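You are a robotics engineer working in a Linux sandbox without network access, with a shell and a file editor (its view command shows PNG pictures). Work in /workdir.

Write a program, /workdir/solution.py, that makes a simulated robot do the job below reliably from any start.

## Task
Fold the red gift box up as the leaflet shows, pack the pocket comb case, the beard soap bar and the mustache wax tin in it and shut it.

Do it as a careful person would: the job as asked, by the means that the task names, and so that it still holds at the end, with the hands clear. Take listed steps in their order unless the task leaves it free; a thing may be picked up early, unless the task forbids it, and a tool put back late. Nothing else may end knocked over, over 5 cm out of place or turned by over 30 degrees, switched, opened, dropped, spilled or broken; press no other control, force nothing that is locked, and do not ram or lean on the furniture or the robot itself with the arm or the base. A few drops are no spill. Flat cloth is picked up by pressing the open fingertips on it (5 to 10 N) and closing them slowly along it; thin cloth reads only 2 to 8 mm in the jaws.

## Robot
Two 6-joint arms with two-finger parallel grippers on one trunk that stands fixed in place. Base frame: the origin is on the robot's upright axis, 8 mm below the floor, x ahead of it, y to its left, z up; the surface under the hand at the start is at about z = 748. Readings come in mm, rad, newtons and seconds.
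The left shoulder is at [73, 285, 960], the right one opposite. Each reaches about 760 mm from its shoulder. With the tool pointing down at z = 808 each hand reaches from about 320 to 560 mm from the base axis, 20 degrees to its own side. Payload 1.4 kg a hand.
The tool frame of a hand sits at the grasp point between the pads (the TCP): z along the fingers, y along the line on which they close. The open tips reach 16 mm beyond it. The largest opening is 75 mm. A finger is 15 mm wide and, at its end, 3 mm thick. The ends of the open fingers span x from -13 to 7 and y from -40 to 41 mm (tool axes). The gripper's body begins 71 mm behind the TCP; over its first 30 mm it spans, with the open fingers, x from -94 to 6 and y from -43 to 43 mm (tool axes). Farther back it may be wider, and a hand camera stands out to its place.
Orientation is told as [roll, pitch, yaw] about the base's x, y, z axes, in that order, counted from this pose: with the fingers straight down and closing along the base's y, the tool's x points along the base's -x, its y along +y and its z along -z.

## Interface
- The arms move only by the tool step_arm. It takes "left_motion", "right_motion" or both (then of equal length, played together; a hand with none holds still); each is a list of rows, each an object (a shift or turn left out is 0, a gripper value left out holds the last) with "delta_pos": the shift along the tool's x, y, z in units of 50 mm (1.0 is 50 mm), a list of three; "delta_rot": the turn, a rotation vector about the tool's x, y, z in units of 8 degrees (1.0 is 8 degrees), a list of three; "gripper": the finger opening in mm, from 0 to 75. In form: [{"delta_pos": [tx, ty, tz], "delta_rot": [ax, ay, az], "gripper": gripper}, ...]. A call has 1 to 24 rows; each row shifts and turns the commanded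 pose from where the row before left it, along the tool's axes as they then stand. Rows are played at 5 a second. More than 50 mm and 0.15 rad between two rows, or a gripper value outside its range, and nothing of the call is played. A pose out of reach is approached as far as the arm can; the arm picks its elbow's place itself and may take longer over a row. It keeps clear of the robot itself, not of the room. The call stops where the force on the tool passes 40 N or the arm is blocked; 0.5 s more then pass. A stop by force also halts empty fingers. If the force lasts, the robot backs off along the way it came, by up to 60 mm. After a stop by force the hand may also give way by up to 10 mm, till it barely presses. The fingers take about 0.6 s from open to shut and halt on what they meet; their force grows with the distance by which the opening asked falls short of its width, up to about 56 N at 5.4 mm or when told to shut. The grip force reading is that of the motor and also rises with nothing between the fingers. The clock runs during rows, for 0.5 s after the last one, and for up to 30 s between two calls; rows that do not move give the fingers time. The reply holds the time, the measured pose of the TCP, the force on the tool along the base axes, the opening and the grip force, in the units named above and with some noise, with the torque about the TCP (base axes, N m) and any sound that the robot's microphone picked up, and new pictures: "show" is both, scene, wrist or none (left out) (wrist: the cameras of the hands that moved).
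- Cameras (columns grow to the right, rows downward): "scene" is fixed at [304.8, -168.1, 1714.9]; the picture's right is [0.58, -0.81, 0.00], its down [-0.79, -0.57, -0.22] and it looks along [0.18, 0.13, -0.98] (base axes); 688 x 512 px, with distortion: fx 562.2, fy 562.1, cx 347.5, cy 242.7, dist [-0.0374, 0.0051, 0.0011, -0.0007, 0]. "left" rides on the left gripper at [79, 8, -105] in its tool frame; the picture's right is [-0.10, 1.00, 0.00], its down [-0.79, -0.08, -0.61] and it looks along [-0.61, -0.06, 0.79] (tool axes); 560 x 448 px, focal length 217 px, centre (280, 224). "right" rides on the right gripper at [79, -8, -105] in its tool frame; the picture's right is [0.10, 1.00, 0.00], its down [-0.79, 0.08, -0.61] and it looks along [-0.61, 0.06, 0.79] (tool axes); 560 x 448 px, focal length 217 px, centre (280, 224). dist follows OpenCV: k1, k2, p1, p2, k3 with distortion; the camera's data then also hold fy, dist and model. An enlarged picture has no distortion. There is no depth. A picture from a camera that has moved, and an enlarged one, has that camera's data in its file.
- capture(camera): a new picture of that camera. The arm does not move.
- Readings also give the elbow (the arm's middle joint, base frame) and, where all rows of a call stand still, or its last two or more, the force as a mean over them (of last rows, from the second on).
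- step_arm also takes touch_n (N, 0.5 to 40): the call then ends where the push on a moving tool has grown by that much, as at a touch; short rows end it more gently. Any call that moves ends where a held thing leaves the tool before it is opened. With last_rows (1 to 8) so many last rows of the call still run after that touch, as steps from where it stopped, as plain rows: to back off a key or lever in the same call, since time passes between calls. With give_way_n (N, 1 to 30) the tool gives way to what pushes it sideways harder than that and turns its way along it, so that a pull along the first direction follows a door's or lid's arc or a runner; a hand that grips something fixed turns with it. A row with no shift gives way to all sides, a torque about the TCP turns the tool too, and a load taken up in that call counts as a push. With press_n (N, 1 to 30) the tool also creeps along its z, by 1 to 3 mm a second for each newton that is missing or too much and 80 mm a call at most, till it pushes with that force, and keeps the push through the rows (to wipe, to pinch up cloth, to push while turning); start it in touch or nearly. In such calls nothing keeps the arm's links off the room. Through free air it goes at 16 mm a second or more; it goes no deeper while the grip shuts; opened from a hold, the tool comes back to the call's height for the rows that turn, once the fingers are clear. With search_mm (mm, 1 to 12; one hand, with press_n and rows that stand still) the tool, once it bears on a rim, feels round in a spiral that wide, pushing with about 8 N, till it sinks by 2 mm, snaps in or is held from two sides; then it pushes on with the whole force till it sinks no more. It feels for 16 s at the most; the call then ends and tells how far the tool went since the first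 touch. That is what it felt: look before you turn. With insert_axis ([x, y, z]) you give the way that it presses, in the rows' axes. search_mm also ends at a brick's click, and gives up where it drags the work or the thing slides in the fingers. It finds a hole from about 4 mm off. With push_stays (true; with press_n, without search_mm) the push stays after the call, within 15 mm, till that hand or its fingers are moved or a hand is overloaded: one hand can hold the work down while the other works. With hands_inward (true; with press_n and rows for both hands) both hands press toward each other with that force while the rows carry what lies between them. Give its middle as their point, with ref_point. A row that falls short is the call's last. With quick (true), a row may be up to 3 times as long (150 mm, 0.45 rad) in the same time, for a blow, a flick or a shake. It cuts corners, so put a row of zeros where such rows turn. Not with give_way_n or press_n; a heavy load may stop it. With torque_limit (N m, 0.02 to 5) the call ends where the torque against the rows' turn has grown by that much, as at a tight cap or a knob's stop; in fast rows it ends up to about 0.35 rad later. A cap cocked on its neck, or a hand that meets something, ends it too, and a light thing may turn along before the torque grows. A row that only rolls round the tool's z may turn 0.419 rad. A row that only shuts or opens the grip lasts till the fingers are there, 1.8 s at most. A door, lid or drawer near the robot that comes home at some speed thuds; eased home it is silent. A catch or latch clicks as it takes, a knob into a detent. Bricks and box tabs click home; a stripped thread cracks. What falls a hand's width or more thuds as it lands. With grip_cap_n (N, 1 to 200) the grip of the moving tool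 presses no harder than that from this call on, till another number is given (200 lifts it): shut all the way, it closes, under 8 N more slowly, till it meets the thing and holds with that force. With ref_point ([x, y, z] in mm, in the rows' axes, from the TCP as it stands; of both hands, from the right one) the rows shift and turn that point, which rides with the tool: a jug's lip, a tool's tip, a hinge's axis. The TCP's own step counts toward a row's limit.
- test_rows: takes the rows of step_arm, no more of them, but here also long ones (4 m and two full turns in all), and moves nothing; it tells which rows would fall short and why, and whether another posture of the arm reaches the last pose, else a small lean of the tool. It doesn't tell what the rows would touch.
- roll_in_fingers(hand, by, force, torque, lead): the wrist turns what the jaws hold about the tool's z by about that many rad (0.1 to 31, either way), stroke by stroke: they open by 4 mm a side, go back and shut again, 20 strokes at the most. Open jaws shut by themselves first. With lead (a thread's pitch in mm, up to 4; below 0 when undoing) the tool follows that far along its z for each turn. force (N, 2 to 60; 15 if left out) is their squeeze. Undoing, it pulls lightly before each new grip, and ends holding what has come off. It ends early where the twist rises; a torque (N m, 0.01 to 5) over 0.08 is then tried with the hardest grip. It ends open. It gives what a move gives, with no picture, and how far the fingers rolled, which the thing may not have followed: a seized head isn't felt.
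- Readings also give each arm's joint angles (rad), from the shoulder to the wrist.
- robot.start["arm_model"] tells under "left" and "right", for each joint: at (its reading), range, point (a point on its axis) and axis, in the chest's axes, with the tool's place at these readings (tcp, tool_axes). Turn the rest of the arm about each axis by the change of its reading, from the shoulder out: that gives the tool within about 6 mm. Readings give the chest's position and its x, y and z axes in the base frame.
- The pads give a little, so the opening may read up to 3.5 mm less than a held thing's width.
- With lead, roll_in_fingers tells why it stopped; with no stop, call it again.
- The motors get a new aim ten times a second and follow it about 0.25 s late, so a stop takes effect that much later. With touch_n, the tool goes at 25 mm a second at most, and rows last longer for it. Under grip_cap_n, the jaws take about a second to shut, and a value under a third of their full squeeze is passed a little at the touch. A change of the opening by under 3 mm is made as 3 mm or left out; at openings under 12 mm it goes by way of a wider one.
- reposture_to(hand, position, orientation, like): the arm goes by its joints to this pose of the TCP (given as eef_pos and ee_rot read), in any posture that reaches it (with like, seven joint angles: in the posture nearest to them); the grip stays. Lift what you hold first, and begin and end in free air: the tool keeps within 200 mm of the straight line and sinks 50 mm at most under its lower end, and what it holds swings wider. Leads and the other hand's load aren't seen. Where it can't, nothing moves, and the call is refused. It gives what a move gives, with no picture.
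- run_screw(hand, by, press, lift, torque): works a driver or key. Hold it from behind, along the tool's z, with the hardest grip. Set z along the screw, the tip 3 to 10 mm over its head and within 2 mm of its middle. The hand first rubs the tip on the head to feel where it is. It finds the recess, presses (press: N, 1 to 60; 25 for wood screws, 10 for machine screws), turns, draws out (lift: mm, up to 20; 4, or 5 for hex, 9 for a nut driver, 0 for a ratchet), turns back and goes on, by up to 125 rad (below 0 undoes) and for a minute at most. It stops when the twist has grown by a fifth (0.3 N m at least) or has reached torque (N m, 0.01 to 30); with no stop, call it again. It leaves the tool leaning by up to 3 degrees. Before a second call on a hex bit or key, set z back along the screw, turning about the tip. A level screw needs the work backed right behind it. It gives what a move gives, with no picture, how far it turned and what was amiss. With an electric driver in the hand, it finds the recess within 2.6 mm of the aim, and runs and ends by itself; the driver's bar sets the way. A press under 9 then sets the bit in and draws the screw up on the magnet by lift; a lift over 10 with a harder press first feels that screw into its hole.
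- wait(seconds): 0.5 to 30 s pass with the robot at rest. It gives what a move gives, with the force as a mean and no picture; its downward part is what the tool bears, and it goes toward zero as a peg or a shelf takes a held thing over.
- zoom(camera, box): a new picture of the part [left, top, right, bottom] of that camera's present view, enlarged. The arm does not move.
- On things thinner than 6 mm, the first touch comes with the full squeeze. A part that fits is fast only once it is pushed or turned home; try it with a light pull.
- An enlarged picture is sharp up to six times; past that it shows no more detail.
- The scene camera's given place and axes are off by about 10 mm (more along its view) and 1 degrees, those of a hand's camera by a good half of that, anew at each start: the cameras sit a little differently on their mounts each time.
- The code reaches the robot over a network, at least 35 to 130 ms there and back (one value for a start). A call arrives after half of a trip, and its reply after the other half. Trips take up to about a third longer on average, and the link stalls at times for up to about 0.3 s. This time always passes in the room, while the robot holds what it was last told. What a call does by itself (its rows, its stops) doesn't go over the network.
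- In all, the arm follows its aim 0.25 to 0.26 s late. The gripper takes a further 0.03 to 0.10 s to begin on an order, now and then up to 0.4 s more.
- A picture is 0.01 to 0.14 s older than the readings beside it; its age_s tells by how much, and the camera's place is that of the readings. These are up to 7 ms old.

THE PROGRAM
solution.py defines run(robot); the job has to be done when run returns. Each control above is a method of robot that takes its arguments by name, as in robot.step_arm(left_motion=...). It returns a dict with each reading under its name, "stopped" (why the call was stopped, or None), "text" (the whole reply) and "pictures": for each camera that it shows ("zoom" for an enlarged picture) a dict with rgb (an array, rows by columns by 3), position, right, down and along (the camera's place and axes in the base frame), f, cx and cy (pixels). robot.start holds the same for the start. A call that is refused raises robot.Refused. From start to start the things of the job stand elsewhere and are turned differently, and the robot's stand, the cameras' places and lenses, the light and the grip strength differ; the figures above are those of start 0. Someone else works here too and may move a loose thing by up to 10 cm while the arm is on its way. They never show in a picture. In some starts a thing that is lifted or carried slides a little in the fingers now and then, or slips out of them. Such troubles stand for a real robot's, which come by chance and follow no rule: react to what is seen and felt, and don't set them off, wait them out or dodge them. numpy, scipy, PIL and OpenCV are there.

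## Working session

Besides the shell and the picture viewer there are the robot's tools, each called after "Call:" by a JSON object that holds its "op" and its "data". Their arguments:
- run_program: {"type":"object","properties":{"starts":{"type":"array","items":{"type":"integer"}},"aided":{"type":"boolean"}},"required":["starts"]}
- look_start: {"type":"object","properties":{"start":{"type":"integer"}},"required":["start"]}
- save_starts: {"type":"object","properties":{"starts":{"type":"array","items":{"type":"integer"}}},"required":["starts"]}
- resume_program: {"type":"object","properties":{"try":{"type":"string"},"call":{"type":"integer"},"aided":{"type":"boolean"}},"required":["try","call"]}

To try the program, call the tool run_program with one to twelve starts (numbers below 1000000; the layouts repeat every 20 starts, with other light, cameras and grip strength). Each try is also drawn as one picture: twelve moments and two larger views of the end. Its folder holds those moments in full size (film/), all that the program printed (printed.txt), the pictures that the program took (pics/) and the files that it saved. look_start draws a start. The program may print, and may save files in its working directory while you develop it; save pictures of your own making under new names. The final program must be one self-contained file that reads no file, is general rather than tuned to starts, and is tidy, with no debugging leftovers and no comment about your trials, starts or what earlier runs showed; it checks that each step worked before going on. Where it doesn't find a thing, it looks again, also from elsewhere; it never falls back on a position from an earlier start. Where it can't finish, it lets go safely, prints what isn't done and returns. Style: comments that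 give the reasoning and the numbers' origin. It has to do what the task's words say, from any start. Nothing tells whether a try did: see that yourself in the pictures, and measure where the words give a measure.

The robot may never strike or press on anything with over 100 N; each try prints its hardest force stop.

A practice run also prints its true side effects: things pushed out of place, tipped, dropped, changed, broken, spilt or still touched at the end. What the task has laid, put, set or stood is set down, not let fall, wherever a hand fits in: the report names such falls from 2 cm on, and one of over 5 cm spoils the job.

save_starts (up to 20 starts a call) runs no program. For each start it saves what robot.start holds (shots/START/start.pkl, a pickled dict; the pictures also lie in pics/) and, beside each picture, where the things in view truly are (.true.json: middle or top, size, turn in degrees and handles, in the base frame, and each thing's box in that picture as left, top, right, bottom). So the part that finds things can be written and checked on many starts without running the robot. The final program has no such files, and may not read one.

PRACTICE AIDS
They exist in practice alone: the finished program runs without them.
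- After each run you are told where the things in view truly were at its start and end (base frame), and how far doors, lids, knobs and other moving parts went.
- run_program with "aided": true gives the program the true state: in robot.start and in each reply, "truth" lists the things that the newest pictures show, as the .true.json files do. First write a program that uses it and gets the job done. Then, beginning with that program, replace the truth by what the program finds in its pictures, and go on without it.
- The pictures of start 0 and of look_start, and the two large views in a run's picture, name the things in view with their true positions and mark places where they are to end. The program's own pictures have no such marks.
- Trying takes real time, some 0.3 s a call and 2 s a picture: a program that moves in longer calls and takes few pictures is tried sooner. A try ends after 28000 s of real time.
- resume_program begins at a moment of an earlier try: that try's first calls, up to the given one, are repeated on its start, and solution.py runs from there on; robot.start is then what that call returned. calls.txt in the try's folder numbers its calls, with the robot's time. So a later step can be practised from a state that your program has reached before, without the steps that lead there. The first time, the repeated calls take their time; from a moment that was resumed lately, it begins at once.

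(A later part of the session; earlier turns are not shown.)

```bash
cd /workdir/src && cat p5_bench.py p6_fold.py
```

```text
# ---------------------------------------------------------------------------- moving and looking

class Bench(Rig):
    """The robot at its table: motions in the box's frame, and what the cameras tell of the box."""

    # (fingertip, facing) for the calibration: four high views, then the postures used in folding.
    SURVEY = [((150, 0, 150), (270, 8, 0)), ((140, 20, 140), (330, 15)), ((150, -30, 140), (225, 15, 320)),
              ((140, 30, 130), (20, 20, 0)), ((150, 80, 75), (270, 22, 290)), ((110, 60, 75), (270, 60, 352)),
              ((120, 30, 70), (245, 60, 335)), ((90, 20, 65), (300, 45, 330)), ((90, -60, 60), (0, 25, 350)),
              ((90, 30, 60), (0, 45, 330)), ((170, 0, 60), (0, 42)), ((120, 30, 60), (0, 32, 300)),
              ((120, 20, 60), (270, 36, 290)), ((190, 10, 60), (270, 8, 320))]
    # From here a hand camera sees the whole box past the fingers, and the scene camera sees it too.
    LOOKOUT = aim((265, -70, 175), facing(345, 50), jaws=0)

    def __init__(self, robot):
        super().__init__(robot)
        self.cameras = robot.start['pictures']
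        self.scene = self.cameras['scene']
        self.scene_fix = np.eye(4)      # corrects the given pose of the scene camera
        self.box = level(385, 0, 740, -90)      # nominal, until the blank has been found
        self.folds = {crease(side, name): 0. for side in HANDS for name in PANELS if name != 'base'}
        self.leaflet = self.table = None
        self.way_out = {}

    def world(self, hand, target, frame=None):
        frame = (self.box if frame is None else frame) @ MIRROR[hand]
        return Aim(frame @ target.pose @ SWAP_FINGERS[hand], frame[:3, :3] @ target.force, target.jaws)

    def own(self, hand, T, jaws=None):
        """A pose of the fingertips in the base frame, as an aim of that hand."""
        return Aim(inv(self.box @ MIRROR[hand]) @ T @ SWAP_FINGERS[hand], np.zeros(3), jaws)

    def here(self, hand):
        arm = self.arms[hand]
        return self.own(hand, arm.tip(arm.goal.q))

    def go(self, hand, *aims, other=(), step=25, turn=.12, exact=False, **options):
        """Move along straight lines, at step mm and turn rad a row; the other hand may move too.
        exact is for motions that end in free air, where the hand can be made to arrive."""
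        plans = {hand: aims, OTHER[hand]: other} if other else {hand: aims}
        before = {h: self.arms[h].q for h in plans}
        self.play({h: self.arms[h].line([self.world(h, a) for a in plans[h]], step, turn) for h in plans}, **options)
        if exact:
            free = [h for h in plans if not self.arms[h].goal.force.any()]
            for h in free:
                self.arms[h].learn(before[h])
            self.settle(free)

    def swing(self, targets, frame=None, **options):
        self.play({hand: self.arms[hand].arc(self.world(hand, target, frame).pose, target.jaws)
                   for hand, target in targets.items()}, **options)

    @staticmethod
    def gate(target):
        """Beside the box and above the things, where the hand has room to turn."""
        u, _, z = target.pose[:3, 3]
        return beside(target, u=max(225 - u, 15), z=max(105 - z, 10))

    def enter(self, hand, target):
        self.swing({hand: self.gate(target)})
        self.go(hand, beside(target))

    def leave(self, hand):
        here = self.here(hand)
        path = [here] + self.way_out.pop(hand, [])
        self.go(hand, *path, self.gate(path[-1]))

    def withdraw(self):
        """Both hands to the lookouts.  The holder goes last, or a bent flap would fling the box away."""
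        for hand in sorted(HANDS, key=lambda h: h in self.way_out):
            u, _, z = self.here(hand).pose[:3, 3]
            if u < 220 or z < 100:
                self.leave(hand)
        self.swing(dict.fromkeys(HANDS, self.LOOKOUT), level(385, self.box[1, 3], self.box[2, 3], -90),
                   grip_cap_n=200)

    def park(self):
        """Both hands high up beside their shoulders, out of the scene camera's view of the table."""
        self.swing(dict.fromkeys(HANDS, aim((450, 0, 0), facing(270), jaws=0)), level(250, 0, 965, -90))

    def scene_view(self, point=None, radius=None):
        """An enlarged picture by the scene camera round a point, or of all that it sees."""
        height, width = self.scene['rgb'].shape[:2]
        window = [0, 0, width, height]
        if point is not None:
            window = self.window(self.scene, self.scene_fix @ camera_pose(self.scene), point, radius)
        picture = self.call('zoom', camera='scene', box=window)['pictures']['zoom']
        return View(picture, self.scene_fix @ camera_pose(picture))

    def hand_view(self, hand, point, radius):
        arm = self.arms[hand]
        window = self.window(self.cameras[hand], arm.tip() @ arm.mount, point, radius)
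        picture = self.call('zoom', camera=hand, box=window)['pictures']['zoom']
        fix = arm.tip() @ arm.mount @ inv(arm.reading @ TIP @ arm.nominal_mount)
        return View(picture, fix @ camera_pose(picture))

    @staticmethod
    def window(picture, T, point, radius):
        size = np.array(picture['rgb'].shape[1::-1])
        x, y, z = apply(inv(T), point)
        z = max(z, 1)
        half = size * min(.5, picture['f'] * radius / z / size[1])
        centre = np.clip(picture['f'] * np.array([x, y]) / z + (picture['cx'], picture['cy']), half, size - half)
        return [int(n) for n in (*(centre - half), *(centre + half))]

    def find_blank(self):
        """Locate the flat blank.  It lies level, which corrects the scene camera's tilt as well."""
        for _ in range(3):
            guess = spot_blank(self.scene_view(), self.box[2, 3])
            if guess is not None:
                view = self.scene_view(apply(guess, (0, 60, 0)), 265)
                camera = view.T
                if locate_camera(view, guess) is not None:
                    return camera @ inv(view.T) @ guess
            self.withdraw()
            self.park()
        raise Failure('the flat box cannot be found')

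    def calibrate(self):
        self.park()
        for attempt in range(3):
            seen = self.find_blank()
            self.box = level(*seen[:3, 3], yaw_of(seen))
            self.scene_fix = self.box @ inv(seen) @ self.scene_fix
            frame = level(360, .6 * apply(self.box, (0, 50, 0))[1] + 20 * attempt, self.box[2, 3], -90)
            fits = [Calibration(arm, self.box) for arm in self.arms.values()]
            for number, (point, posture) in enumerate(self.SURVEY):
                before = {hand: arm.q for hand, arm in self.arms.items()}
                self.swing(dict.fromkeys(HANDS, aim(point, facing(*posture), jaws=75)), frame)
                for hand, arm in self.arms.items():
                    arm.learn(before[hand])
                pictures = self.play(dict.fromkeys(HANDS, []), show='wrist')['pictures']
                for fit in fits:
                    fit.add(pictures[fit.arm.hand])
                    if number == 3:     # a first estimate, before the hands go low
                        fit.rough([40, 40, 30, 30, 20, 20, 14, 10, 7, 5, 3, 2, 2])
            for fit in fits:
                fit.rough([10, 7, 5, 3, 2, 2])
            agreed = all([fit.fine() for fit in fits])
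            self.park()
            if agreed and apart(self.find_blank(), self.box)[0] < 8:    # nobody has moved the blank
                break
        else:
            raise Failure('the arms cannot be calibrated')
        # So far all is in the scene camera's frame; the shoulders know better where the robot is.
        centring = shift(*np.mean([a.chain.points[0] - apply(a.base, a.chain.points[0]) for a in self.arms.values()], 0))
        self.box, self.scene_fix = centring @ self.box, centring @ self.scene_fix
        for arm in self.arms.values():
            arm.base = centring @ arm.base
        view = self.scene_view()
        self.leaflet, self.table = find_leaflet(view, self.box), find_table(view, self.box)

    def inspect(self, creases=()):
        middle = apply(self.box, (0, 60 if self.folds['back'] < 60 else 0, 40))
        self.views = [self.scene_view(middle, 240)] + [self.hand_view(hand, middle + (0, 0, 40), 230) for hand in HANDS]


# ---------------------------------------------------------------------------- folding

class Folder(Bench):
    """The single folds.  Each begins with both hands clear; `hand` folds and the other one holds."""

    def angle(self, hand, name):
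        return self.folds[crease(hand, name)]

    def hold_flat(self, hand, point, R, force, jaws=0, clear=(0, 0, 28)):
        """Press card that lies on the table.  The hand lands gently before it bears down."""
        spot = aim((*point, 3), R, jaws=jaws)
        self.enter(hand, beside(spot, *clear))
        self.way_out[hand] = [beside(spot, *clear)]
        self.go(hand, beside(spot, z=25), beside(spot, z=7), step=12, exact=True)
        self.bear_down(hand, spot, force)
        return spot._replace(force=np.array([0., 0, -force]))

    def hold_side(self, hand, force):
        """Two spread fingertips on the flat side flap keep the box from turning."""
        self.hold_flat(hand, (178, 0), facing(0, 40), force, 70)

    def hold_base(self, hand):
        return self.hold_flat(hand, (36, -7), facing(9, 28, 342), 12, clear=(26, -7, 72))

    def hold_wall(self, hand, force, v=-10, u=70, rock=20):
        """Lay the shut fingers across the top of a finished side wall."""
        spot = aim((u, v, 60), abreast(72, rock), jaws=0)
        if self.here(hand).pose[0, 3] > 200:
            self.enter(hand, beside(spot, 40, 0, 30))
        self.go(hand, beside(spot, 40, 0, 30), beside(spot, z=8), exact=True)
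        self.way_out[hand] = [beside(spot, 60, -10, 12)]
        self.bear_down(hand, spot, force)

    def hold_any_side(self, hand):
        if self.angle(hand, 'outer') > 60:
            self.hold_wall(hand, 10)
        else:
            self.hold_side(hand, 12)

    def bear_down(self, hand, spot, force):
        self.go(hand, *[spot._replace(force=np.array([0, 0, -3.]))] * 3, step=3)
        if self.arms[hand].error()[2] < -7:
            raise Trouble('the holding hand has missed the box')
        self.go(hand, spot._replace(force=np.array([0., 0, -force])))

    def pop(self, hand, holder, edge, outward, radius, rock, strokes):
        """Lift a flap off the table.  Nothing gets under flat card, so a pad is pushed against its
        cut edge and carries it up by friction, on an arc about the crease.  The other finger is
        over the flap and bends it on as the hand goes.  Each stroke is (push, angles on the arc)."""
        jaws, turn = 50, rz(outward)
        # The hand rocks toward the robot at a side edge, and toward its own side at the front edge.
        flip = np.diag([1., 1 if outward == 0 else -1, 1])
        R = turn @ flip @ abreast(6, rock, -4) @ flip

        def pad(out, up, push=0, down=0):
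            return aim((*edge, 0) + turn @ (out, 0, up), R, turn @ (-push, 0, -down), jaws, flip @ (6, -jaws / 2, 0))

        def brace(push):    # the holder leans against the push, so that its soft joints stay put
            return holder._replace(force=holder.force + turn @ (.7 * push, 0, 0) * (-1, 1, 1))

        self.enter(hand, pad(8, 40))
        for push, angles in strokes:
            self.go(hand, pad(4, 6), step=15, exact=True)
            # Land 3 mm outside the edge and slide in; the table's friction takes 2.4 N of the push.
            self.go(hand, pad(3, 0, 0, 1), pad(3, 0, 0, 2.5), *[pad(3, 0, 0, 4)] * 2, *[pad(0, 0, 6.4, 4)] * 2,
                    pad(0, 0, push, 4), other=[holder] * 7 + [brace(4)] * 3 + [brace(push)], step=2)
            arc = [cos_sin(angle) for angle in angles]
            # Briskly, as the edge creeps off the pad with time.
            self.go(hand, *[pad(radius * (c - 1), radius * s, push * c, .8 * push * s) for c, s in arc], step=11)
            self.wait(7)
            c, s = arc[-1]
            self.go(hand, pad(radius * (c - 1), .8 * radius * s), pad(10, .7 * radius * s), pad(10, 25), other=[holder])
        self.go(hand, pad(14, 60))

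    def pop_wing(self, hand):
        """The lid's far edge is out of reach, so a wing is bent up to serve as its handle."""
        holder = self.hold_flat(OTHER[hand], (30, 180), facing(350, 40, 325), 14)
        strokes = [(6, (10, 20, 40)), (4, (20, 40, 55))]
        self.pop(hand, holder, (129.5, 180), 0, 49.5, 20, strokes[self.angle(hand, 'wing') > 12:])

    def raise_back(self, hand):
        """Lift the lid by that handle; the back wall's crease has the longest lever and gives."""
        self.hold_flat(OTHER[hand], (65, max(-35, 272 - self.box[0, 3])), facing(0, 40, 350), 10)

        def grip(back, wing=None, out=26, jaws=None):
            wing = np.interp(back, (0, 60), (38, 15)) if wing is None else wing
            return Aim(panel('wing', back=back, wing=wing) @ pose(abreast(90, 0, 8), (80 + out, 180, 1)), np.zeros(3), jaws)

        start = max(0, self.angle(hand, 'back'))
        self.enter(hand, beside(grip(start, out=75, jaws=30), z=15))
        self.go(hand, grip(start, out=62), exact=True)
        self.go(hand, grip(start), step=8, exact=True)
        self.go(hand, *[grip(start, jaws=0)] * 9, grip_cap_n=12)
        self.go(hand, *map(grip, np.linspace(start, 76, 9)[1:]), step=15)
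        self.wait(8)
        self.go(hand, grip(64, 17), grip(52, 17), grip(42, 17), *[grip(42, 17, jaws=30)] * 2, grip(42, 17, 80), step=15)

    def pop_front(self, hand):
        holder = self.hold_flat(OTHER[hand], (28, 22), facing(0, 42), 17, 44)
        strokes = [(10, (8, 18, 28, 38)), (6, (15, 30, 45, 60, 70))]
        self.pop(hand, holder, (50, -113.4), 270, 57.4, 20, strokes[self.angle(hand, 'front') > 12:])

    def stand_back(self, hand):
        """From behind, push the back wall right over until its ears bear on the side flaps."""
        self.hold_side(OTHER[hand], 16)
        start = np.clip(self.angle(hand, 'back'), 24, 70)

        def finger(angle, push=0, returning=False):
            c, s = cos_sin(angle)
            # First on the lid, where there is room under it; then on the wall, or the lid's crease gives.
            radius = 48 if returning else np.interp(angle, (85, 125), (92, 48))
            rock = np.interp(angle, (80, 130), (-14, 0)) if returning else np.interp(angle, (50, 100, 130), (20, 5, 0))
            R = abreast(np.interp(angle, (25, 60, 100, 150), (72, 70, 55, 40)), rock)
            point = (np.interp(angle, (28, 90), (80, 68)), 56 + radius * c + 4 * s, radius * s - 4 * c)
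            return aim(point, R, (0, -push * s, push * c), 0, (3, 0, 0))

        self.enter(hand, beside(finger(start), 100))
        self.go(hand, finger(start))
        self.go(hand, *[finger(a, np.interp(a, (60, 100, 138, 156), (0, 1.5, 2, 7)))
                        for a in np.linspace(start + 5, 156, 15)], step=12)
        self.wait(10)
        back = [finger(a, returning=True) for a in (145, 130, 115, 100, 85)]
< truncated lines 280-293 >
...elf.go(hand, *[grip(start, jaws=0)] * 6, *[grip(a, forward=6) for a in np.linspace(start, -12, 5)], grip_cap_n=25)
        self.wait(6)
        self.go(hand, grip(0, forward=4), grip(0, jaws=30), grip(0), grip(0, 80))

    def stand_front(self, hand):
        self.hold_side(OTHER[hand], 16)
        start, flip = min(self.angle(hand, 'front'), 70), np.diag([1., -1, 1])
        R = rz(270) @ flip @ abreast(15, 32) @ flip

        def finger(angle, push=0, gap=0):
            (c, s), (c_low, s_low) = cos_sin(angle), cos_sin(max(angle, 70))
            # The tip hangs 12 mm past the wall's edge.
            point = (62, -56 - 57.4 * c + 12 * c_low - 4 * s_low - gap, 57.4 * s - 12 * s_low - 4 * c_low)
            return aim(point, R, (0, push * s, push * c), 0)

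        self.enter(hand, beside(finger(start, gap=22), z=38))
        self.go(hand, finger(start, gap=22), finger(start, gap=10), step=15, exact=True)
        self.go(hand, *[finger(a, np.interp(a, (138, 156), (2.5, 7))) for a in np.linspace(start + 2, 156, 13)], step=8)
        self.wait(10)
        self.go(hand, *map(finger, (140, 125, 110, 95, 80)), aim((80, -90, 100), R), step=10)

    def fold_back_ear(self, hand):
        """One stroke, low on the ear and near its end, so that the wall is not levered open."""
        self.hold_side(OTHER[hand], 15)
        start, top = min(self.angle(hand, 'back_ear') - 5, 40), 158
        postures = np.array([(265, 55, 355), (258, 56, 346), (244, 58, 333), (220, 58, 315)])

        def finger(angle, gap=0, push=1, farthest=None):
            part = np.clip((farthest or angle) / top, 0, 1)
            R = facing(*[np.interp(angle, (-22, 40, 95, top), column) for column in postures.T])
            return against('back_ear', dict(back=92, back_ear=angle), (125 + 5 * part, 68 - 3 * part), R, gap, push)

        self.enter(hand, beside(finger(start, 9), 45, 0, 20))
        self.go(hand, beside(finger(start, 9), 30), finger(start, 9), step=12, exact=True)
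        self.go(hand, *map(finger, np.linspace(start, 90, 7)[1:]), step=10)
        self.go(hand, *map(finger, np.linspace(90, top, 5)[1:]), step=10)
        self.wait(7)
        rest = sprung_back(top)
        off = finger(rest, 12, 0, top)
        self.go(hand, *[finger(top + part * (rest - top), 2 * part, 0, top) for part in (.25, .5, .75, 1)],
                off, beside(off, 60, 0, 20), step=10)

    def fold_front_ear(self, hand):
        """Shut fingers start the ear; then they open, and the second one backs the wall meanwhile."""
        self.hold_side(OTHER[hand], 15)
        start, top = min(self.angle(hand, 'front_ear') - 5, 40), 156

        def touch(angle, R, gap, push):
            return against('front_ear', dict(front=92, front_ear=angle), (np.interp(angle, (0, top), (126, 129)), -68),
                           R, gap, push * np.interp(angle, (100, 140), (1, .3)), FINGER * (1, -1, 1))

        def shut(angle, gap=0):
            R = facing(np.interp(angle, (40, 95), (349, 354)), 45, np.interp(angle, (-22, 95), (330, 340)))
            return touch(angle, R, gap, 1)

        def spread(angle, gap=0):
            camera = np.interp(angle, (40, 90), (352, 360))
            one = touch(angle, facing(camera, 44, camera + np.interp(angle, (100, 125), (0, 3))), gap, 1)
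            to_wall = one.pose[1, 3] + 57 + np.interp(angle, (100, 130), (5, 0))
            jaws = 50 if angle < 100 else min(50, to_wall)
            return Aim(one.pose @ shift(0, jaws / 2, 0), one.force, jaws)

        self.enter(hand, beside(shut(start, 9), 45, 0, 25))
        self.go(hand, beside(shut(start, 9), 30, 0, 3), shut(start, 9), step=12, exact=True)
        self.go(hand, *map(shut, np.linspace(start, 95, 7)[1:]), step=10)
        self.go(hand, shut(75, 3), shut(55, 3), shut(42, 8), *[spread(42, 8)] * 3, step=10)
        self.go(hand, *map(spread, (60, 80, 100)), step=10)
        self.go(hand, *map(spread, np.linspace(100, top, 7)[1:]), step=4)
        self.wait(7)
        rest = sprung_back(top)
        off = spread(rest, 12)
        self.go(hand, *[spread(top + part * (rest - top), 2 * part) for part in (.25, .5, .75, 1)],
                off, beside(off, 60, 0, 20), step=6)

    def pop_side(self, hand):
        strokes = [(6, (10, 20, 40)), (4, (20, 40, 60, 80))]
        self.pop(hand, self.hold_base(OTHER[hand]), (206.8, -15), 0, 58, 32, strokes[self.side_lift(hand) > 12:])

    def side_lift(self, hand):
        return sum(self.angle(hand, name) for name in ('outer', 'top', 'inner'))

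    def raise_side(self, hand):
        """The back of the inner finger pushes the raised end inward until the outer wall stands."""
        self.hold_base(OTHER[hand])
        jaws = 70

        def finger(outer, top, inner, push=0, gap=0):
            T, total = panel('inner', outer=outer, top=top, inner=inner), outer + top + inner
            if total < 80:      # on the cut edge, 12 mm above the tip; later the tip on the face
                point, spot = apply(T, (206.8, -5, 0)), (0, jaws / 2 + 5, -12)
            else:
                point, spot = apply(T, (195, -5, -2)), (0, jaws / 2 + 1.5, -1)
            return aim(point + (gap, 0, 0), abreast(np.interp(total, (32, 100, 140), (8, 25, 35)), 33),
                       push * T[:3, 2], jaws, spot)

        self.enter(hand, beside(finger(0, 8, 24, gap=20), z=25))
        self.go(hand, finger(0, 8, 24, gap=10), step=12, exact=True)
        shapes = [(0, 8, 24), (0, 12, 33), (0, 15, 45)] + [(outer, 18, 52) for outer in (8, 20, 35, 50, 65, 78, 87)]
        self.go(hand, *[finger(*shape, push=1.5) for shape in shapes], step=8)
        self.wait(6)
        self.go(hand, finger(75, 14, 42), finger(60, 10, 32), finger(50, 8, 28, gap=8), finger(45, 8, 28, gap=25), step=10)

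    def crease_ridge(self, hand):
        """The side wall has two creases 5 mm apart.  The stiffer one gives only when the ridge is
        pressed hard from above, and without it the tabs cannot reach their slots."""
        self.hold_any_side(OTHER[hand])

        def finger(outer, top, inner, inward=0, down=0, gap=0):
            point = apply(panel('inner', outer=outer, top=top, inner=inner), (175, -10, -1))
            return aim(point + (gap, 0, 0), abreast(76, 10), (-inward, 0, -down), 0, (3, -2, 0))

        self.enter(hand, finger(46, 8, 33, gap=25))
        self.go(hand, finger(46, 8, 33, gap=10), exact=True)
        self.go(hand, *[finger(outer, 8, 33, .6) for outer in (46, 60, 70, 80, 88)], step=6)
        self.go(hand, finger(90, 15, 50, 1.5, 1.5), finger(90, 20, 70, 1.5, 3), step=4)
        for force in (10, 15, 20, 25):
            if self.arms[hand].error()[2] < -18:
                raise Trouble('the finger has slipped off the ridge')
            self.go(hand, *[finger(90, 20, 70, 3, force)] * 2, step=4)
        self.wait(6)
        self.go(hand, finger(90, 20, 70, 1, 2), *[finger(outer, 20, 40) for outer in (88, 70, 50)],
                finger(50, 20, 30, gap=20), step=6)

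    def roll_side(self, hand):
        """Pinch the inner wall down over the ears, then draw it down until its tabs click home."""
        self.hold_any_side(OTHER[hand])

        def rear(outer, gap=0):
            point = apply(panel('outer', outer=outer), (122.3, -5, 0)) + (gap, 0, 0)
            return aim(point, abreast(np.interp(outer, (50, 90), (55, 40)), 33), (-(gap == 0), 0, 0), 66, (4, -33, 0))

        def pinch(top, inner, down_inside, up_outside):
            a = apply(panel('inner', outer=89, top=top, inner=inner), (151 + down_inside, -5, 0))
            b = apply(panel('outer', outer=89), (88.3 + up_outside, -5, 0))
            R = abreast(np.degrees(np.arctan2(a[2] - b[2], b[0] - a[0])), 33)
            return aim((a + b) / 2, R, (-1, 0, -.7), min(75, norm(b - a)), (4, 0, 0))

        def astride(z, lean, width, jaws=None, down=0):
            return aim((89.5, -5, z), abreast(lean, 33), (0, 0, -down), width if jaws is None else jaws, (0, -width / 2, 0))

        self.enter(hand, beside(rear(48, 35), z=25))
        self.go(hand, rear(48, 10), step=15, exact=True)
        self.go(hand, *map(rear, (50, 60, 70, 80, 89)), step=6)
        for shape in (55, 40, 40, 34), (68, 48, 40, 32), (80, 56, 40, 28), (86, 62, 42, 22):
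            self.go(hand, *[pinch(*shape)] * 3, step=3, turn=.05)
        self.go(hand, astride(19, 0, 30), astride(18, -4, 25), step=3, turn=.05)
        for width in (20, 15, 10):      # the tabs scrape over the base here, so the grip is capped
            self.go(hand, *[astride(18, -4, width)] * 3, step=2, turn=.05, grip_cap_n=18)
        self.go(hand, *[astride(18, -4, 6, 0)] * 4, *[astride(18, 0, 6, 0)] * 2)
        self.go(hand, *[astride(18, 0, 6, 0)] * 5, grip_cap_n=3)
        for z in (11, 6):
            self.go(hand, *[astride(z, 0, 6, 0, 7)] * 4, step=.7)
        self.go(hand, astride(12, 0, 6, 0), *[astride(12, 0, 6, 20)] * 4)
        self.go(hand, astride(85, 0, 6, 20), grip_cap_n=200)
        self.hold_wall(hand, 15)        # a press on the ridge seats tabs that have not clicked yet

    def fold_wing(self, hand):
        """The other hand steadies the upright lid by the tuck flap, which is still flat."""
        holder, start, top = OTHER[hand], min(self.angle(hand, 'wing'), 45), 158
        lid = dict(back=90, lid=0)

        def steady(u, z, jaws=None, down=0):
            return aim((u, 55, z), facing(0, 24), (0, 0, -down), jaws)

        def finger(angle, gap=0):
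            R = facing(np.interp(angle, (0, 155), (360, 348)), 50, np.interp(angle, (0, 155), (362, 330)))
            return against('wing', dict(lid, wing=angle), (119, 188), R, gap, 1)

        self.swing({holder: steady(150, 215, 50), hand: beside(finger(start, 15), 70, 0, 20)})
        self.go(holder, steady(70, 205), steady(10, 203), other=[finger(start, 12)], exact=True)
        self.way_out[holder] = [steady(10, 203, 40)] * 3 + [steady(70, 205), steady(150, 215)]
        self.go(holder, *[steady(10, 203, 0)] * 5, steady(10, 203, 0, 4))
        for angles in np.linspace(start, 50, 3), (70, 95), (115, 135, top):
            self.go(hand, *map(finger, angles), step=8)
        self.wait(7)
        rest = sprung_back(top)
        self.go(hand, *[finger(top + part * (rest - top), 2 * part) for part in (.25, .5, .75, 1)], finger(rest, 15), step=8)

    def fold_tuck(self, hand):
        """A push would bend the lid instead, so the nearly shut jaws twist the flap like a wrench.
        Once it is bent over, a finger can press it on from above."""
        self.hold_wall(OTHER[hand], 10, v=-30)
        top = 132

        def wrench(angle, up=10, jaws=4, lid=0):
            R = abreast(90, 0, np.interp(angle, (20, 80), (65, 90)))
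            return Aim(panel('tuck', back=90, lid=lid, tuck=angle - lid) @ pose(R, (0, 223.7 + up, 1)), np.zeros(3), jaws)

        def finger(angle, gap=0, down=2, farthest=None):
            R = rx(np.interp(farthest or angle, (60, 150), (5, 20))) @ facing(0, 25)
            return against('tuck', dict(back=90, tuck=angle), (0, 264.7), R, gap)._replace(force=np.array([0., 0, -down]))

        if self.angle(hand, 'tuck') < 40:
            self.swing({hand: beside(wrench(0, 75, 40), 140, -30)})
            self.go(hand, wrench(0, 68, 40), wrench(0, 10, 40), exact=True)
            self.go(hand, *[wrench(0)] * 3, *[wrench(a, lid=-a / 9) for a in (15, 30, 45, 60, 75, 86)])
            self.wait(7)
            self.go(hand, wrench(70, lid=-4), wrench(58), wrench(58, jaws=30), wrench(58, 75, 30),
                    beside(wrench(58, 75, 0), 0, 10, 25))
        else:
            self.enter(hand, finger(55, 25, 0))
        self.go(hand, finger(55, 25, 0), finger(55, 10, 0), exact=True)
        for angles in (55, 70, 85), (100, 115, top):
            self.go(hand, *map(finger, angles), step=8)
        self.wait(8)
        rest = sprung_back(top)
        self.go(hand, *[finger(a, 0, 0, top) for a in np.linspace(top, rest, 5)[1:]], finger(rest, 25, 0, top), step=8)

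    @staticmethod
    def on_lid(angle, gap=0, forward=0, down=0):
        R = rx(np.interp(angle, (0, 45, 90), (-6, 0, 5))) @ facing(0, np.interp(angle, (0, 60), (45, 30)))
        return against('lid', dict(back=90, lid=angle), (-5, 202), R, gap)._replace(force=np.array([0., -forward, -down]))

    def lower_lid(self, hand):
        """Bring the lid down until the tuck flap nearly meets the front wall; it springs back half way."""
        start = min(self.angle(hand, 'lid'), 30)
        self.hold_wall(OTHER[hand], 14, v=-42, u=73, rock=18)
        self.enter(hand, beside(self.on_lid(start, 8), z=50))
        self.go(hand, self.on_lid(start, 8), exact=True)
        self.go(hand, *[self.on_lid(a, 0, 2, 1) for a in np.linspace(start, 38, 4)], self.on_lid(50, 0, 1, 1), step=8)
        self.wait(4)
        self.leave(OTHER[hand])     # from here on the push is downward and holds the box itself
        self.go(hand, *[self.on_lid(a, down=1) for a in (65, 75, 83)], step=8)
        self.wait(8)
        self.go(hand, *map(self.on_lid, (70, 60, 50)), self.on_lid(50, 30), step=8)

    def tuck_in(self, hand):
        """The flap's end passes inside the front wall only while it is bent by more than 103 degrees.
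        One hand stands behind the box; the other pinches flap and lid and leads both down."""
        lid, tuck, steerer = self.angle(hand, 'lid'), self.angle(hand, 'tuck'), OTHER[hand]

        def stop(gap, z=20, push=0):
            return aim((-8, 67 + gap, z), rx(-10) @ facing(0, 36), (0, -push, 0), 0)

        def pinch(lid, tuck, gap=0, along=32):
            a = apply(panel('tuck', back=90, lid=lid, tuck=tuck), (5, 223.7 + along, -gap))
            b = apply(panel('lid', back=90, lid=lid), (5, 193.7, -gap))
            R = rx(np.degrees(np.arctan2(b[2] - a[2], b[1] - a[1]))) @ facing(0, 38)
            return aim((a + b) / 2, R, (0, 0, 0) if gap else (0, 1, -.5), min(75, norm(b - a)))

        over = pinch(lid, tuck, 14)
        self.enter(hand, stop(12, 110))
        self.go(hand, stop(8, 40), stop(4), step=15, exact=True)
        self.enter(steerer, beside(over, 40, 0, 40))
        self.go(steerer, over, exact=True)
        self.go(hand, stop(0), step=3)
        for shapes in [(lid, tuck), (52, 85)], [(54, 100), (55, 112)], [(62, 113)], [(68, 112)], [(73, 106, 0, 29)]:
            self.go(steerer, *[pinch(*shape) for shape in shapes], other=[stop(0, push=1)], step=3, turn=.05)
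        off = pinch(73, 100, 3, 29)
        self.go(steerer, off, off._replace(jaws=60), other=[stop(0, push=1), stop(0)], step=4)
        self.go(steerer, beside(off, 0, -15, 40)._replace(jaws=60), other=[stop(10), stop(15, 108)])

    def press_lid(self, hand):
        self.enter(hand, self.on_lid(70, 25))
        self.go(hand, self.on_lid(72, 4), exact=True)
        self.go(hand, *[self.on_lid(a, down=force) for a, force in ((75, 1), (80, 2), (85, 3), (90, 3), (90, 6))], step=3)
        self.wait(8)
        self.go(hand, self.on_lid(90), self.on_lid(90, 60), step=8)
```

```bash
cd /workdir/src && cat p7_pack.py p8_job.py
```

```text
# ---------------------------------------------------------------------------- carrying

# The corners of an open hand, from its fingertips: fingers, body, camera and wrist.
HAND_CORNERS = np.array([(x, side * y, z) for side in (-1, 1) for x, y, z in (
    (7, 40, 0), (-90, 64, -73), (7, 64, -73), (-93, 43, -108), (102, 21, -115), (102, 21, -143), (-84, 40, -200))])


class Packer(Folder):
    """Sliding the blank about, and picking up and setting down the three things."""

    def corners(self):
        """The corners of all panels as they are folded now, in the box frame."""
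        return np.vstack([corners for _, corners in box_shape(self.folds)])

    def drag(self, goal):
        """One stroke of sliding and turning the blank toward the goal under two fingertips."""
        pivot = np.array([0, 49., 0])       # the middle of the smallest circle round the blank
        turn = np.clip(yaw_of(inv(self.box) @ goal), -40, 40)
        start = apply(self.box, pivot)
        travel = apply(goal, pivot) - start
        travel *= min(1, 140 / (norm(travel) + 1e-6))
        course, corners = [], self.corners()
        for part in np.linspace(0, 1, 7):
            T = level(*(start + part * travel), yaw_of(self.box) + part * turn) @ shift(*-pivot)
            while part and leaflet_room(self.leaflet, apply(T, corners)) < 6:
                T = shift(-2, 0, 0) @ T
            course.append(T)
        limit = 300 if self.folds['back'] < 8 and max(self.angle(h, 'wing') for h in HANDS) < 8 else 0
        spots = np.array([(u, v, 4) for u in range(-190, 191, 10) for v in range(-100, limit, 10)
                          if cv2.pointPolygonTest(np.float32(OUTLINE), (u, v), True) > 16
                          and (v > -30 or self.folds['front'] < 8)])
        tracks = np.stack([apply(T, spots) for T in course], 1)
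        middle, plans = start + travel / 2, {}
        for hand, side in zip(HANDS, (1, -1)):
            handy = (np.clip(middle[0], 340, 400), middle[1] + 160 * side, middle[2])
            track = tracks[(norm(tracks - handy, axis=2) ** 2).sum(1).argmin()]
            R = self.world(hand, aim((0, 0, 0), facing(340, 20, 350)), level(0, 0, 0, -90)).pose[:3, :3]
            plans[hand] = [self.own(hand, pose(R, point), 0) for point in track]
        self.swing({hand: beside(plans[hand][0], z=45) for hand in HANDS})
        self.go('left', beside(plans['left'][0], z=6), other=[beside(plans['right'][0], z=6)], step=12, exact=True)
        self.go('left', *self.rubbing(plans['left'], 8, .5), other=self.rubbing(plans['right'], 8, .5), step=40)

    @staticmethod
    def rubbing(track, force, friction):
        """Press down, follow the track in short rows leaning against the table's friction, and lift."""
        down = np.array([0., 0, -force])
        aims = [track[0]._replace(force=down)] * 2
        for a, b in zip(track, track[1:]):
            pull = friction * force * unit((b.pose - a.pose)[:3, 3])
            aims += [Aim(between(a.pose, b.pose, part), down + pull, 0) for part in (1 / 3, 2 / 3, 1)]
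        return aims + [aims[-1]] * 2 + [track[-1]._replace(force=down), beside(track[-1], z=20), beside(track[-1], z=45)]

    def comfort(self, hand, T):
        """Degrees left to the nearest joint limit at T and above it; below 0 where the hand cannot go."""
        arm, margins = self.arms[hand], []
        for place in T, shift(0, 0, 70) @ T:
            corners = apply(place, HAND_CORNERS)
            near_trunk = (corners[:, 0] < 182) & (corners[:, 2] < 885)
            if near_trunk.any() or leaflet_room(self.leaflet, corners) < 15:
                return -1
            try:
                q = arm.solve(place)
            except Trouble:
                return -1
            margins.append(np.abs(q[:, None] - arm.chain.limits).min())
        return np.degrees(min(margins))

    def plan_grip(self, name, place):
        """The fingertips' pose in the thing's frame, or None.  The jaws close across its width, and the
        hand leans toward its camera by an angle that will also suit inside the box."""
        thing, options = THINGS[name], []
        for turn in range(0, 360, 30 if thing.round else 180):
            for rank, lean in enumerate(thing.leans):
                grip = pose(facing(turn, lean), (0, 0, 4 + 6 * cos_sin(lean)[1]))
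                margin = self.comfort(thing.hand, place @ grip)
                if margin > 5:
                    options.append((min(margin, 20) - 4 * rank, grip))
        return max(options, key=lambda option: option[0])[1] if options else None

    def shut(self, hand, force):
        """Close the jaws gently, for as long as they still move."""
        arm = self.arms[hand]
        for _ in range(6):
            width = arm.width
            self.play({hand: [arm.goal._replace(jaws=0)] * 4}, grip_cap_n=force)
            if width - arm.width < 1:
                return

    def pick(self, name):
        """Grip a thing.  Gives its pose and the pose of the fingertips in its frame."""
        thing = THINGS[name]
        hand, place = thing.hand, self.find(name)
        for _ in range(4):
            grip = self.plan_grip(name, place)
            if grip is None:
                self.fetch(name, place)
                raise Trouble(f'the {name} had to be drawn within reach')
            over = self.own(hand, place @ grip, min(75, thing.size[1] + 26))
            self.swing({hand: beside(over, z=70)}, grip_cap_n=200)
            self.go(hand, beside(over, z=32), exact=True)
            before, place = place, self.recheck(name, place)
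            if apart(before, place)[0] < 12 and apart(before, place)[1] < .2:
                break
            self.go(hand, beside(over, z=70))       # it has been moved meanwhile
        else:
            raise Trouble(f'the {name} does not stay put')
        at = self.own(hand, place @ grip)
        self.go(hand, beside(at, z=22), beside(at, z=8), step=8, exact=True)
        self.go(hand, at, step=2)
        self.shut(hand, 12)
        if abs(self.arms[hand].width - thing.size[1]) > 5:
            raise Trouble(f'the {name} is not in the jaws')
        self.carrying = True
        return place, grip

    def let_go(self, name, target, spare):
        """Lower the held thing the last bit, and open the jaws once it rests."""
        hand = THINGS[name].hand
        self.go(hand, *[target._replace(force=np.array([0., 0, -2]))] * 2, step=2)
        self.carrying = False
        self.go(hand, *[target._replace(jaws=self.arms[hand].width + spare)] * 4, grip_cap_n=200)
        self.go(hand, beside(target, z=28), step=10)

    def fetch(self, name, place):
        """Slide a thing that cannot be gripped where it lies toward an easier place, under a fingertip."""
        hand, top = THINGS[name].hand, apply(place, (0, 0, THINGS[name].size[2] + 1))
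        side = 1 if hand == 'left' else -1
        end = top + 90 * unit((400, side * 380, top[2]) - top)
        postures = [facing(camera, lean, toward) for camera in range(0, 360, 30)
                    for lean, toward in ((0, 0), (20, 180), (35, 180), (20, 90 * side))]
        R = max(postures, key=lambda R: min(self.comfort(hand, pose(R, top)), self.comfort(hand, pose(R, end)), 20))
        track = [self.own(hand, pose(R, point), 0) for point in np.linspace(top, end, 5)]
        self.swing({hand: beside(track[0], z=60)})
        self.go(hand, beside(track[0], z=6), step=12, exact=True)
        self.go(hand, *self.rubbing(track, 4, .4))

    def in_the_way(self, name, place):
        """Whether a thing lies on the blank, or where the blank and the hands will sweep the table."""
        y = np.abs(apply(place, thing_outline(name))[:, 1]).min()
        return y < max(300, 250 + np.sign(place[1, 3]) * apply(self.box, (0, 49, 0))[1])

    def put_aside(self, name):
        """Set a thing down on bare table at its hand's side, carrying it no higher than it must go."""
        hand, side = THINGS[name].hand, 1 if THINGS[name].hand == 'left' else -1
        others = np.vstack([apply(self.places[n], thing_outline(n)) for n in THINGS if n != name])
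        place, grip = self.pick(name)
        options = [level(x, side * y, self.box[2, 3], yaw_of(place) + turn) for x in range(330, 480, 20)
                   for y in range(350, 500, 20) for turn in range(-90, 91, 30)]
        options.sort(key=lambda T: norm(T[:2, 3] - (400, side * 400)) + .5 * apart(T, place)[0] + 30 * apart(T, place)[1])
        for goal in options:
            outline = apply(goal, thing_outline(name))
            if (not self.in_the_way(name, shift(0, -15 * side, 0) @ goal)
                    and norm(outline[:, None] - others, axis=2).min() > 40
                    and on_table(self.table, apply(goal, 1.4 * thing_outline(name)))
                    and self.comfort(hand, goal @ grip) > 8):
                break
        else:
            self.let_go(name, self.own(hand, place @ grip), 15)
            raise Trouble(f'there is no room for the {name}')
        target = self.own(hand, goal @ grip)
        self.go(hand, beside(self.here(hand), z=36), beside(target, z=36), step=15)
        self.go(hand, beside(target, z=10), step=10, exact=True)
        self.let_go(name, target, 15)
        self.go(hand, beside(target, z=70))

    def pack(self, name):
        """Set a thing down in the box, tilted toward the robot so that the hand clears the open lid."""
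        thing = THINGS[name]
        hand, (_, grip) = thing.hand, self.pick(name)
        grip = pose(rz(-yaw_of(grip))) @ grip       # the thing is the same either way round
        target = Aim(thing.berth @ grip, np.zeros(3), None)
        self.go(hand, beside(self.here(hand), z=60), step=15)
        self.swing({hand: beside(target, 190, -40, 78)})
        self.go(hand, beside(target, 0, -30, 78), beside(target, 0, -4, 70), exact=True)
        self.held_view(name)
        self.go(hand, beside(target, z=12), step=10, exact=True)
        self.let_go(name, target, 8)
        if name == 'comb case':
            # The hand does not fit beside the front wall, so the comb is shoved there from the middle.
            def finger(v, z):
                return aim((7, v, z), rx(np.interp(v, (0, 35), (12, 22))) @ facing(0, 15), jaws=0)

            self.go(hand, *[finger(20, 32)] * 4, finger(35, 30), finger(35, 10), step=8, exact=True)
            self.go(hand, finger(2, 10), finger(7, 10), finger(8, 40), step=5)
        self.go(hand, self.here(hand)._replace(jaws=0), beside(target, 0, -4, 70), beside(target, 0, -30, 78))


# ---------------------------------------------------------------------------- the job

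class Job(Packer):
    """The order of the steps, each with its check."""

    def __init__(self, robot):
        super().__init__(robot)
        self.places = {}            # where each thing was last seen
        self.lead = 'right'         # the hand that works behind the box
        self.latched = dict.fromkeys(HANDS, False)

    def back_off(self):
        """After a stop: let go, and draw the hands back along their fingers."""
        self.carrying = False
        for hand in sorted(HANDS, key=lambda h: h in self.way_out):
            here = self.here(hand)
            if hand not in self.way_out and here.pose[2, 3] < 215 and (here.pose[0, 3] < 220 or here.pose[2, 3] < 100):
                loose = here._replace(jaws=min(75, self.arms[hand].width + 10))
                self.go(hand, *[loose] * 3, beside(loose, *(-50 * here.pose[:3, 2] + (0, 0, 15))), step=10, grip_cap_n=200)

    def until(self, what, done, action, creases=(), tries=3):
        """Do the action, draw back and look, until the check passes."""
        for _ in range(tries):
            if done():
                return
            try:
                action()
            except Trouble as trouble:
                print(f'{what}: {trouble}')
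                self.back_off()
            self.withdraw()
            self.inspect(creases)
        if not done():
            raise Failure(f'could not {what}')

    def bend(self, hand, action, name, least, also=(), tries=3):
        """Repeat a fold until the panel keeps at least that angle."""
        key = crease(hand, name)
        self.until(f'fold the {key}', lambda: self.folds[key] >= least, lambda: action(hand),
                   [key] + [crease(hand, other) for other in also], tries)

    def slide(self, x):
        goal = level(x, 0, self.box[2, 3], -90)
        self.until('slide the box into place', lambda: np.less(apart(self.box, goal), (10, .05)).all(),
                   lambda: self.drag(goal), tries=14)

    def farthest(self, wanted, reach):
        """The base x for the box, up to the wanted one, at which those points clear the leaflet."""
        while leaflet_room(self.leaflet, apply(level(wanted, 0, self.box[2, 3], -90) @ MIRROR[self.lead], reach)) < 12:
            wanted -= 2
        return wanted

    def clear_table(self):
        for name in THINGS:
            self.find(name)
        for name in sorted(THINGS, key=lambda n: -abs(self.places[n][1, 3])):
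            self.until(f'move the {name} aside', lambda: not self.in_the_way(name, self.find(name)),
                       lambda: self.put_aside(name), tries=5)
        self.withdraw()

    def lift_back_wall(self):
        self.slide(self.farthest(335, RIM))
        self.bend(self.lead, self.pop_wing, 'wing', 22, tries=5)
        self.bend(self.lead, self.raise_back, 'back', 22, ['wing'])

    def lift_front_wall(self):
        self.slide(self.farthest(385, self.corners()))
        self.bend(self.lead, self.pop_front, 'front', 22, tries=5)

    def stand_long_walls(self):
        self.bend(self.lead, self.stand_back, 'back', 85, ['lid', 'wing', 'front'])
        self.until('flatten the wing', lambda: self.angle(self.lead, 'wing') < 14, lambda: self.flatten_wing(self.lead),
                   [crease(self.lead, 'wing')])
        self.bend(self.lead, self.stand_front, 'front', 85)

    def fold_ears(self):
        for hand in self.lead, OTHER[self.lead]:
            self.bend(hand, self.fold_back_ear, 'back_ear', 85)
            self.bend(hand, self.fold_front_ear, 'front_ear', 85)

    def fold_side(self, hand):
        creases = [crease(hand, name) for name in ('outer', 'top', 'inner')]

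        def roll():
            clicks = self.clicks
            try:
                self.roll_side(hand)
            finally:
                self.latched[hand] = self.clicks > clicks

        self.until(f'lift the {hand} side', lambda: self.side_lift(hand) > 22, lambda: self.pop_side(hand), creases[2:], 5)
        self.bend(hand, self.raise_side, 'outer', 35, ['inner'])
        self.until(f'crease the {hand} side', lambda: self.side_lift(hand) - self.angle(hand, 'outer') > 60,
                   lambda: self.crease_ridge(hand), creases)
        self.until(f'latch the {hand} side', lambda: self.latched[hand], roll, creases)

    def fold_left_side(self):
        self.fold_side('left')

    def fold_right_side(self):
        self.fold_side('right')

    def pack_things(self):
        for name in THINGS:
            self.until(f'pack the {name}', lambda: self.is_packed(name), lambda: self.pack(name), tries=5)

    def fold_flaps(self):
        for hand in HANDS:
            self.bend(hand, self.fold_wing, 'wing', 85)
        self.bend(self.lead, self.fold_tuck, 'tuck', 68)

    def shut_lid(self):
        self.bend(self.lead, self.lower_lid, 'lid', 38, ['tuck'])
        self.bend(self.lead, self.tuck_in, 'lid', 66, ['tuck'])
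        self.bend(self.lead, self.press_lid, 'lid', 87)

    STEPS = ('calibrate', 'clear_table', 'lift_back_wall', 'lift_front_wall', 'stand_long_walls', 'fold_ears',
             'fold_left_side', 'fold_right_side', 'pack_things', 'fold_flaps', 'shut_lid')


def run(robot):
    job = Job(robot)
    for number, step in enumerate(job.STEPS):
        try:
            getattr(job, step)()
        except (Trouble, Failure) as reason:
            print(f'Stopped: {reason}.  Not done:', ', '.join(job.STEPS[number:]).replace('_', ' '))
            return
    print('The box is folded, packed and shut.')
```

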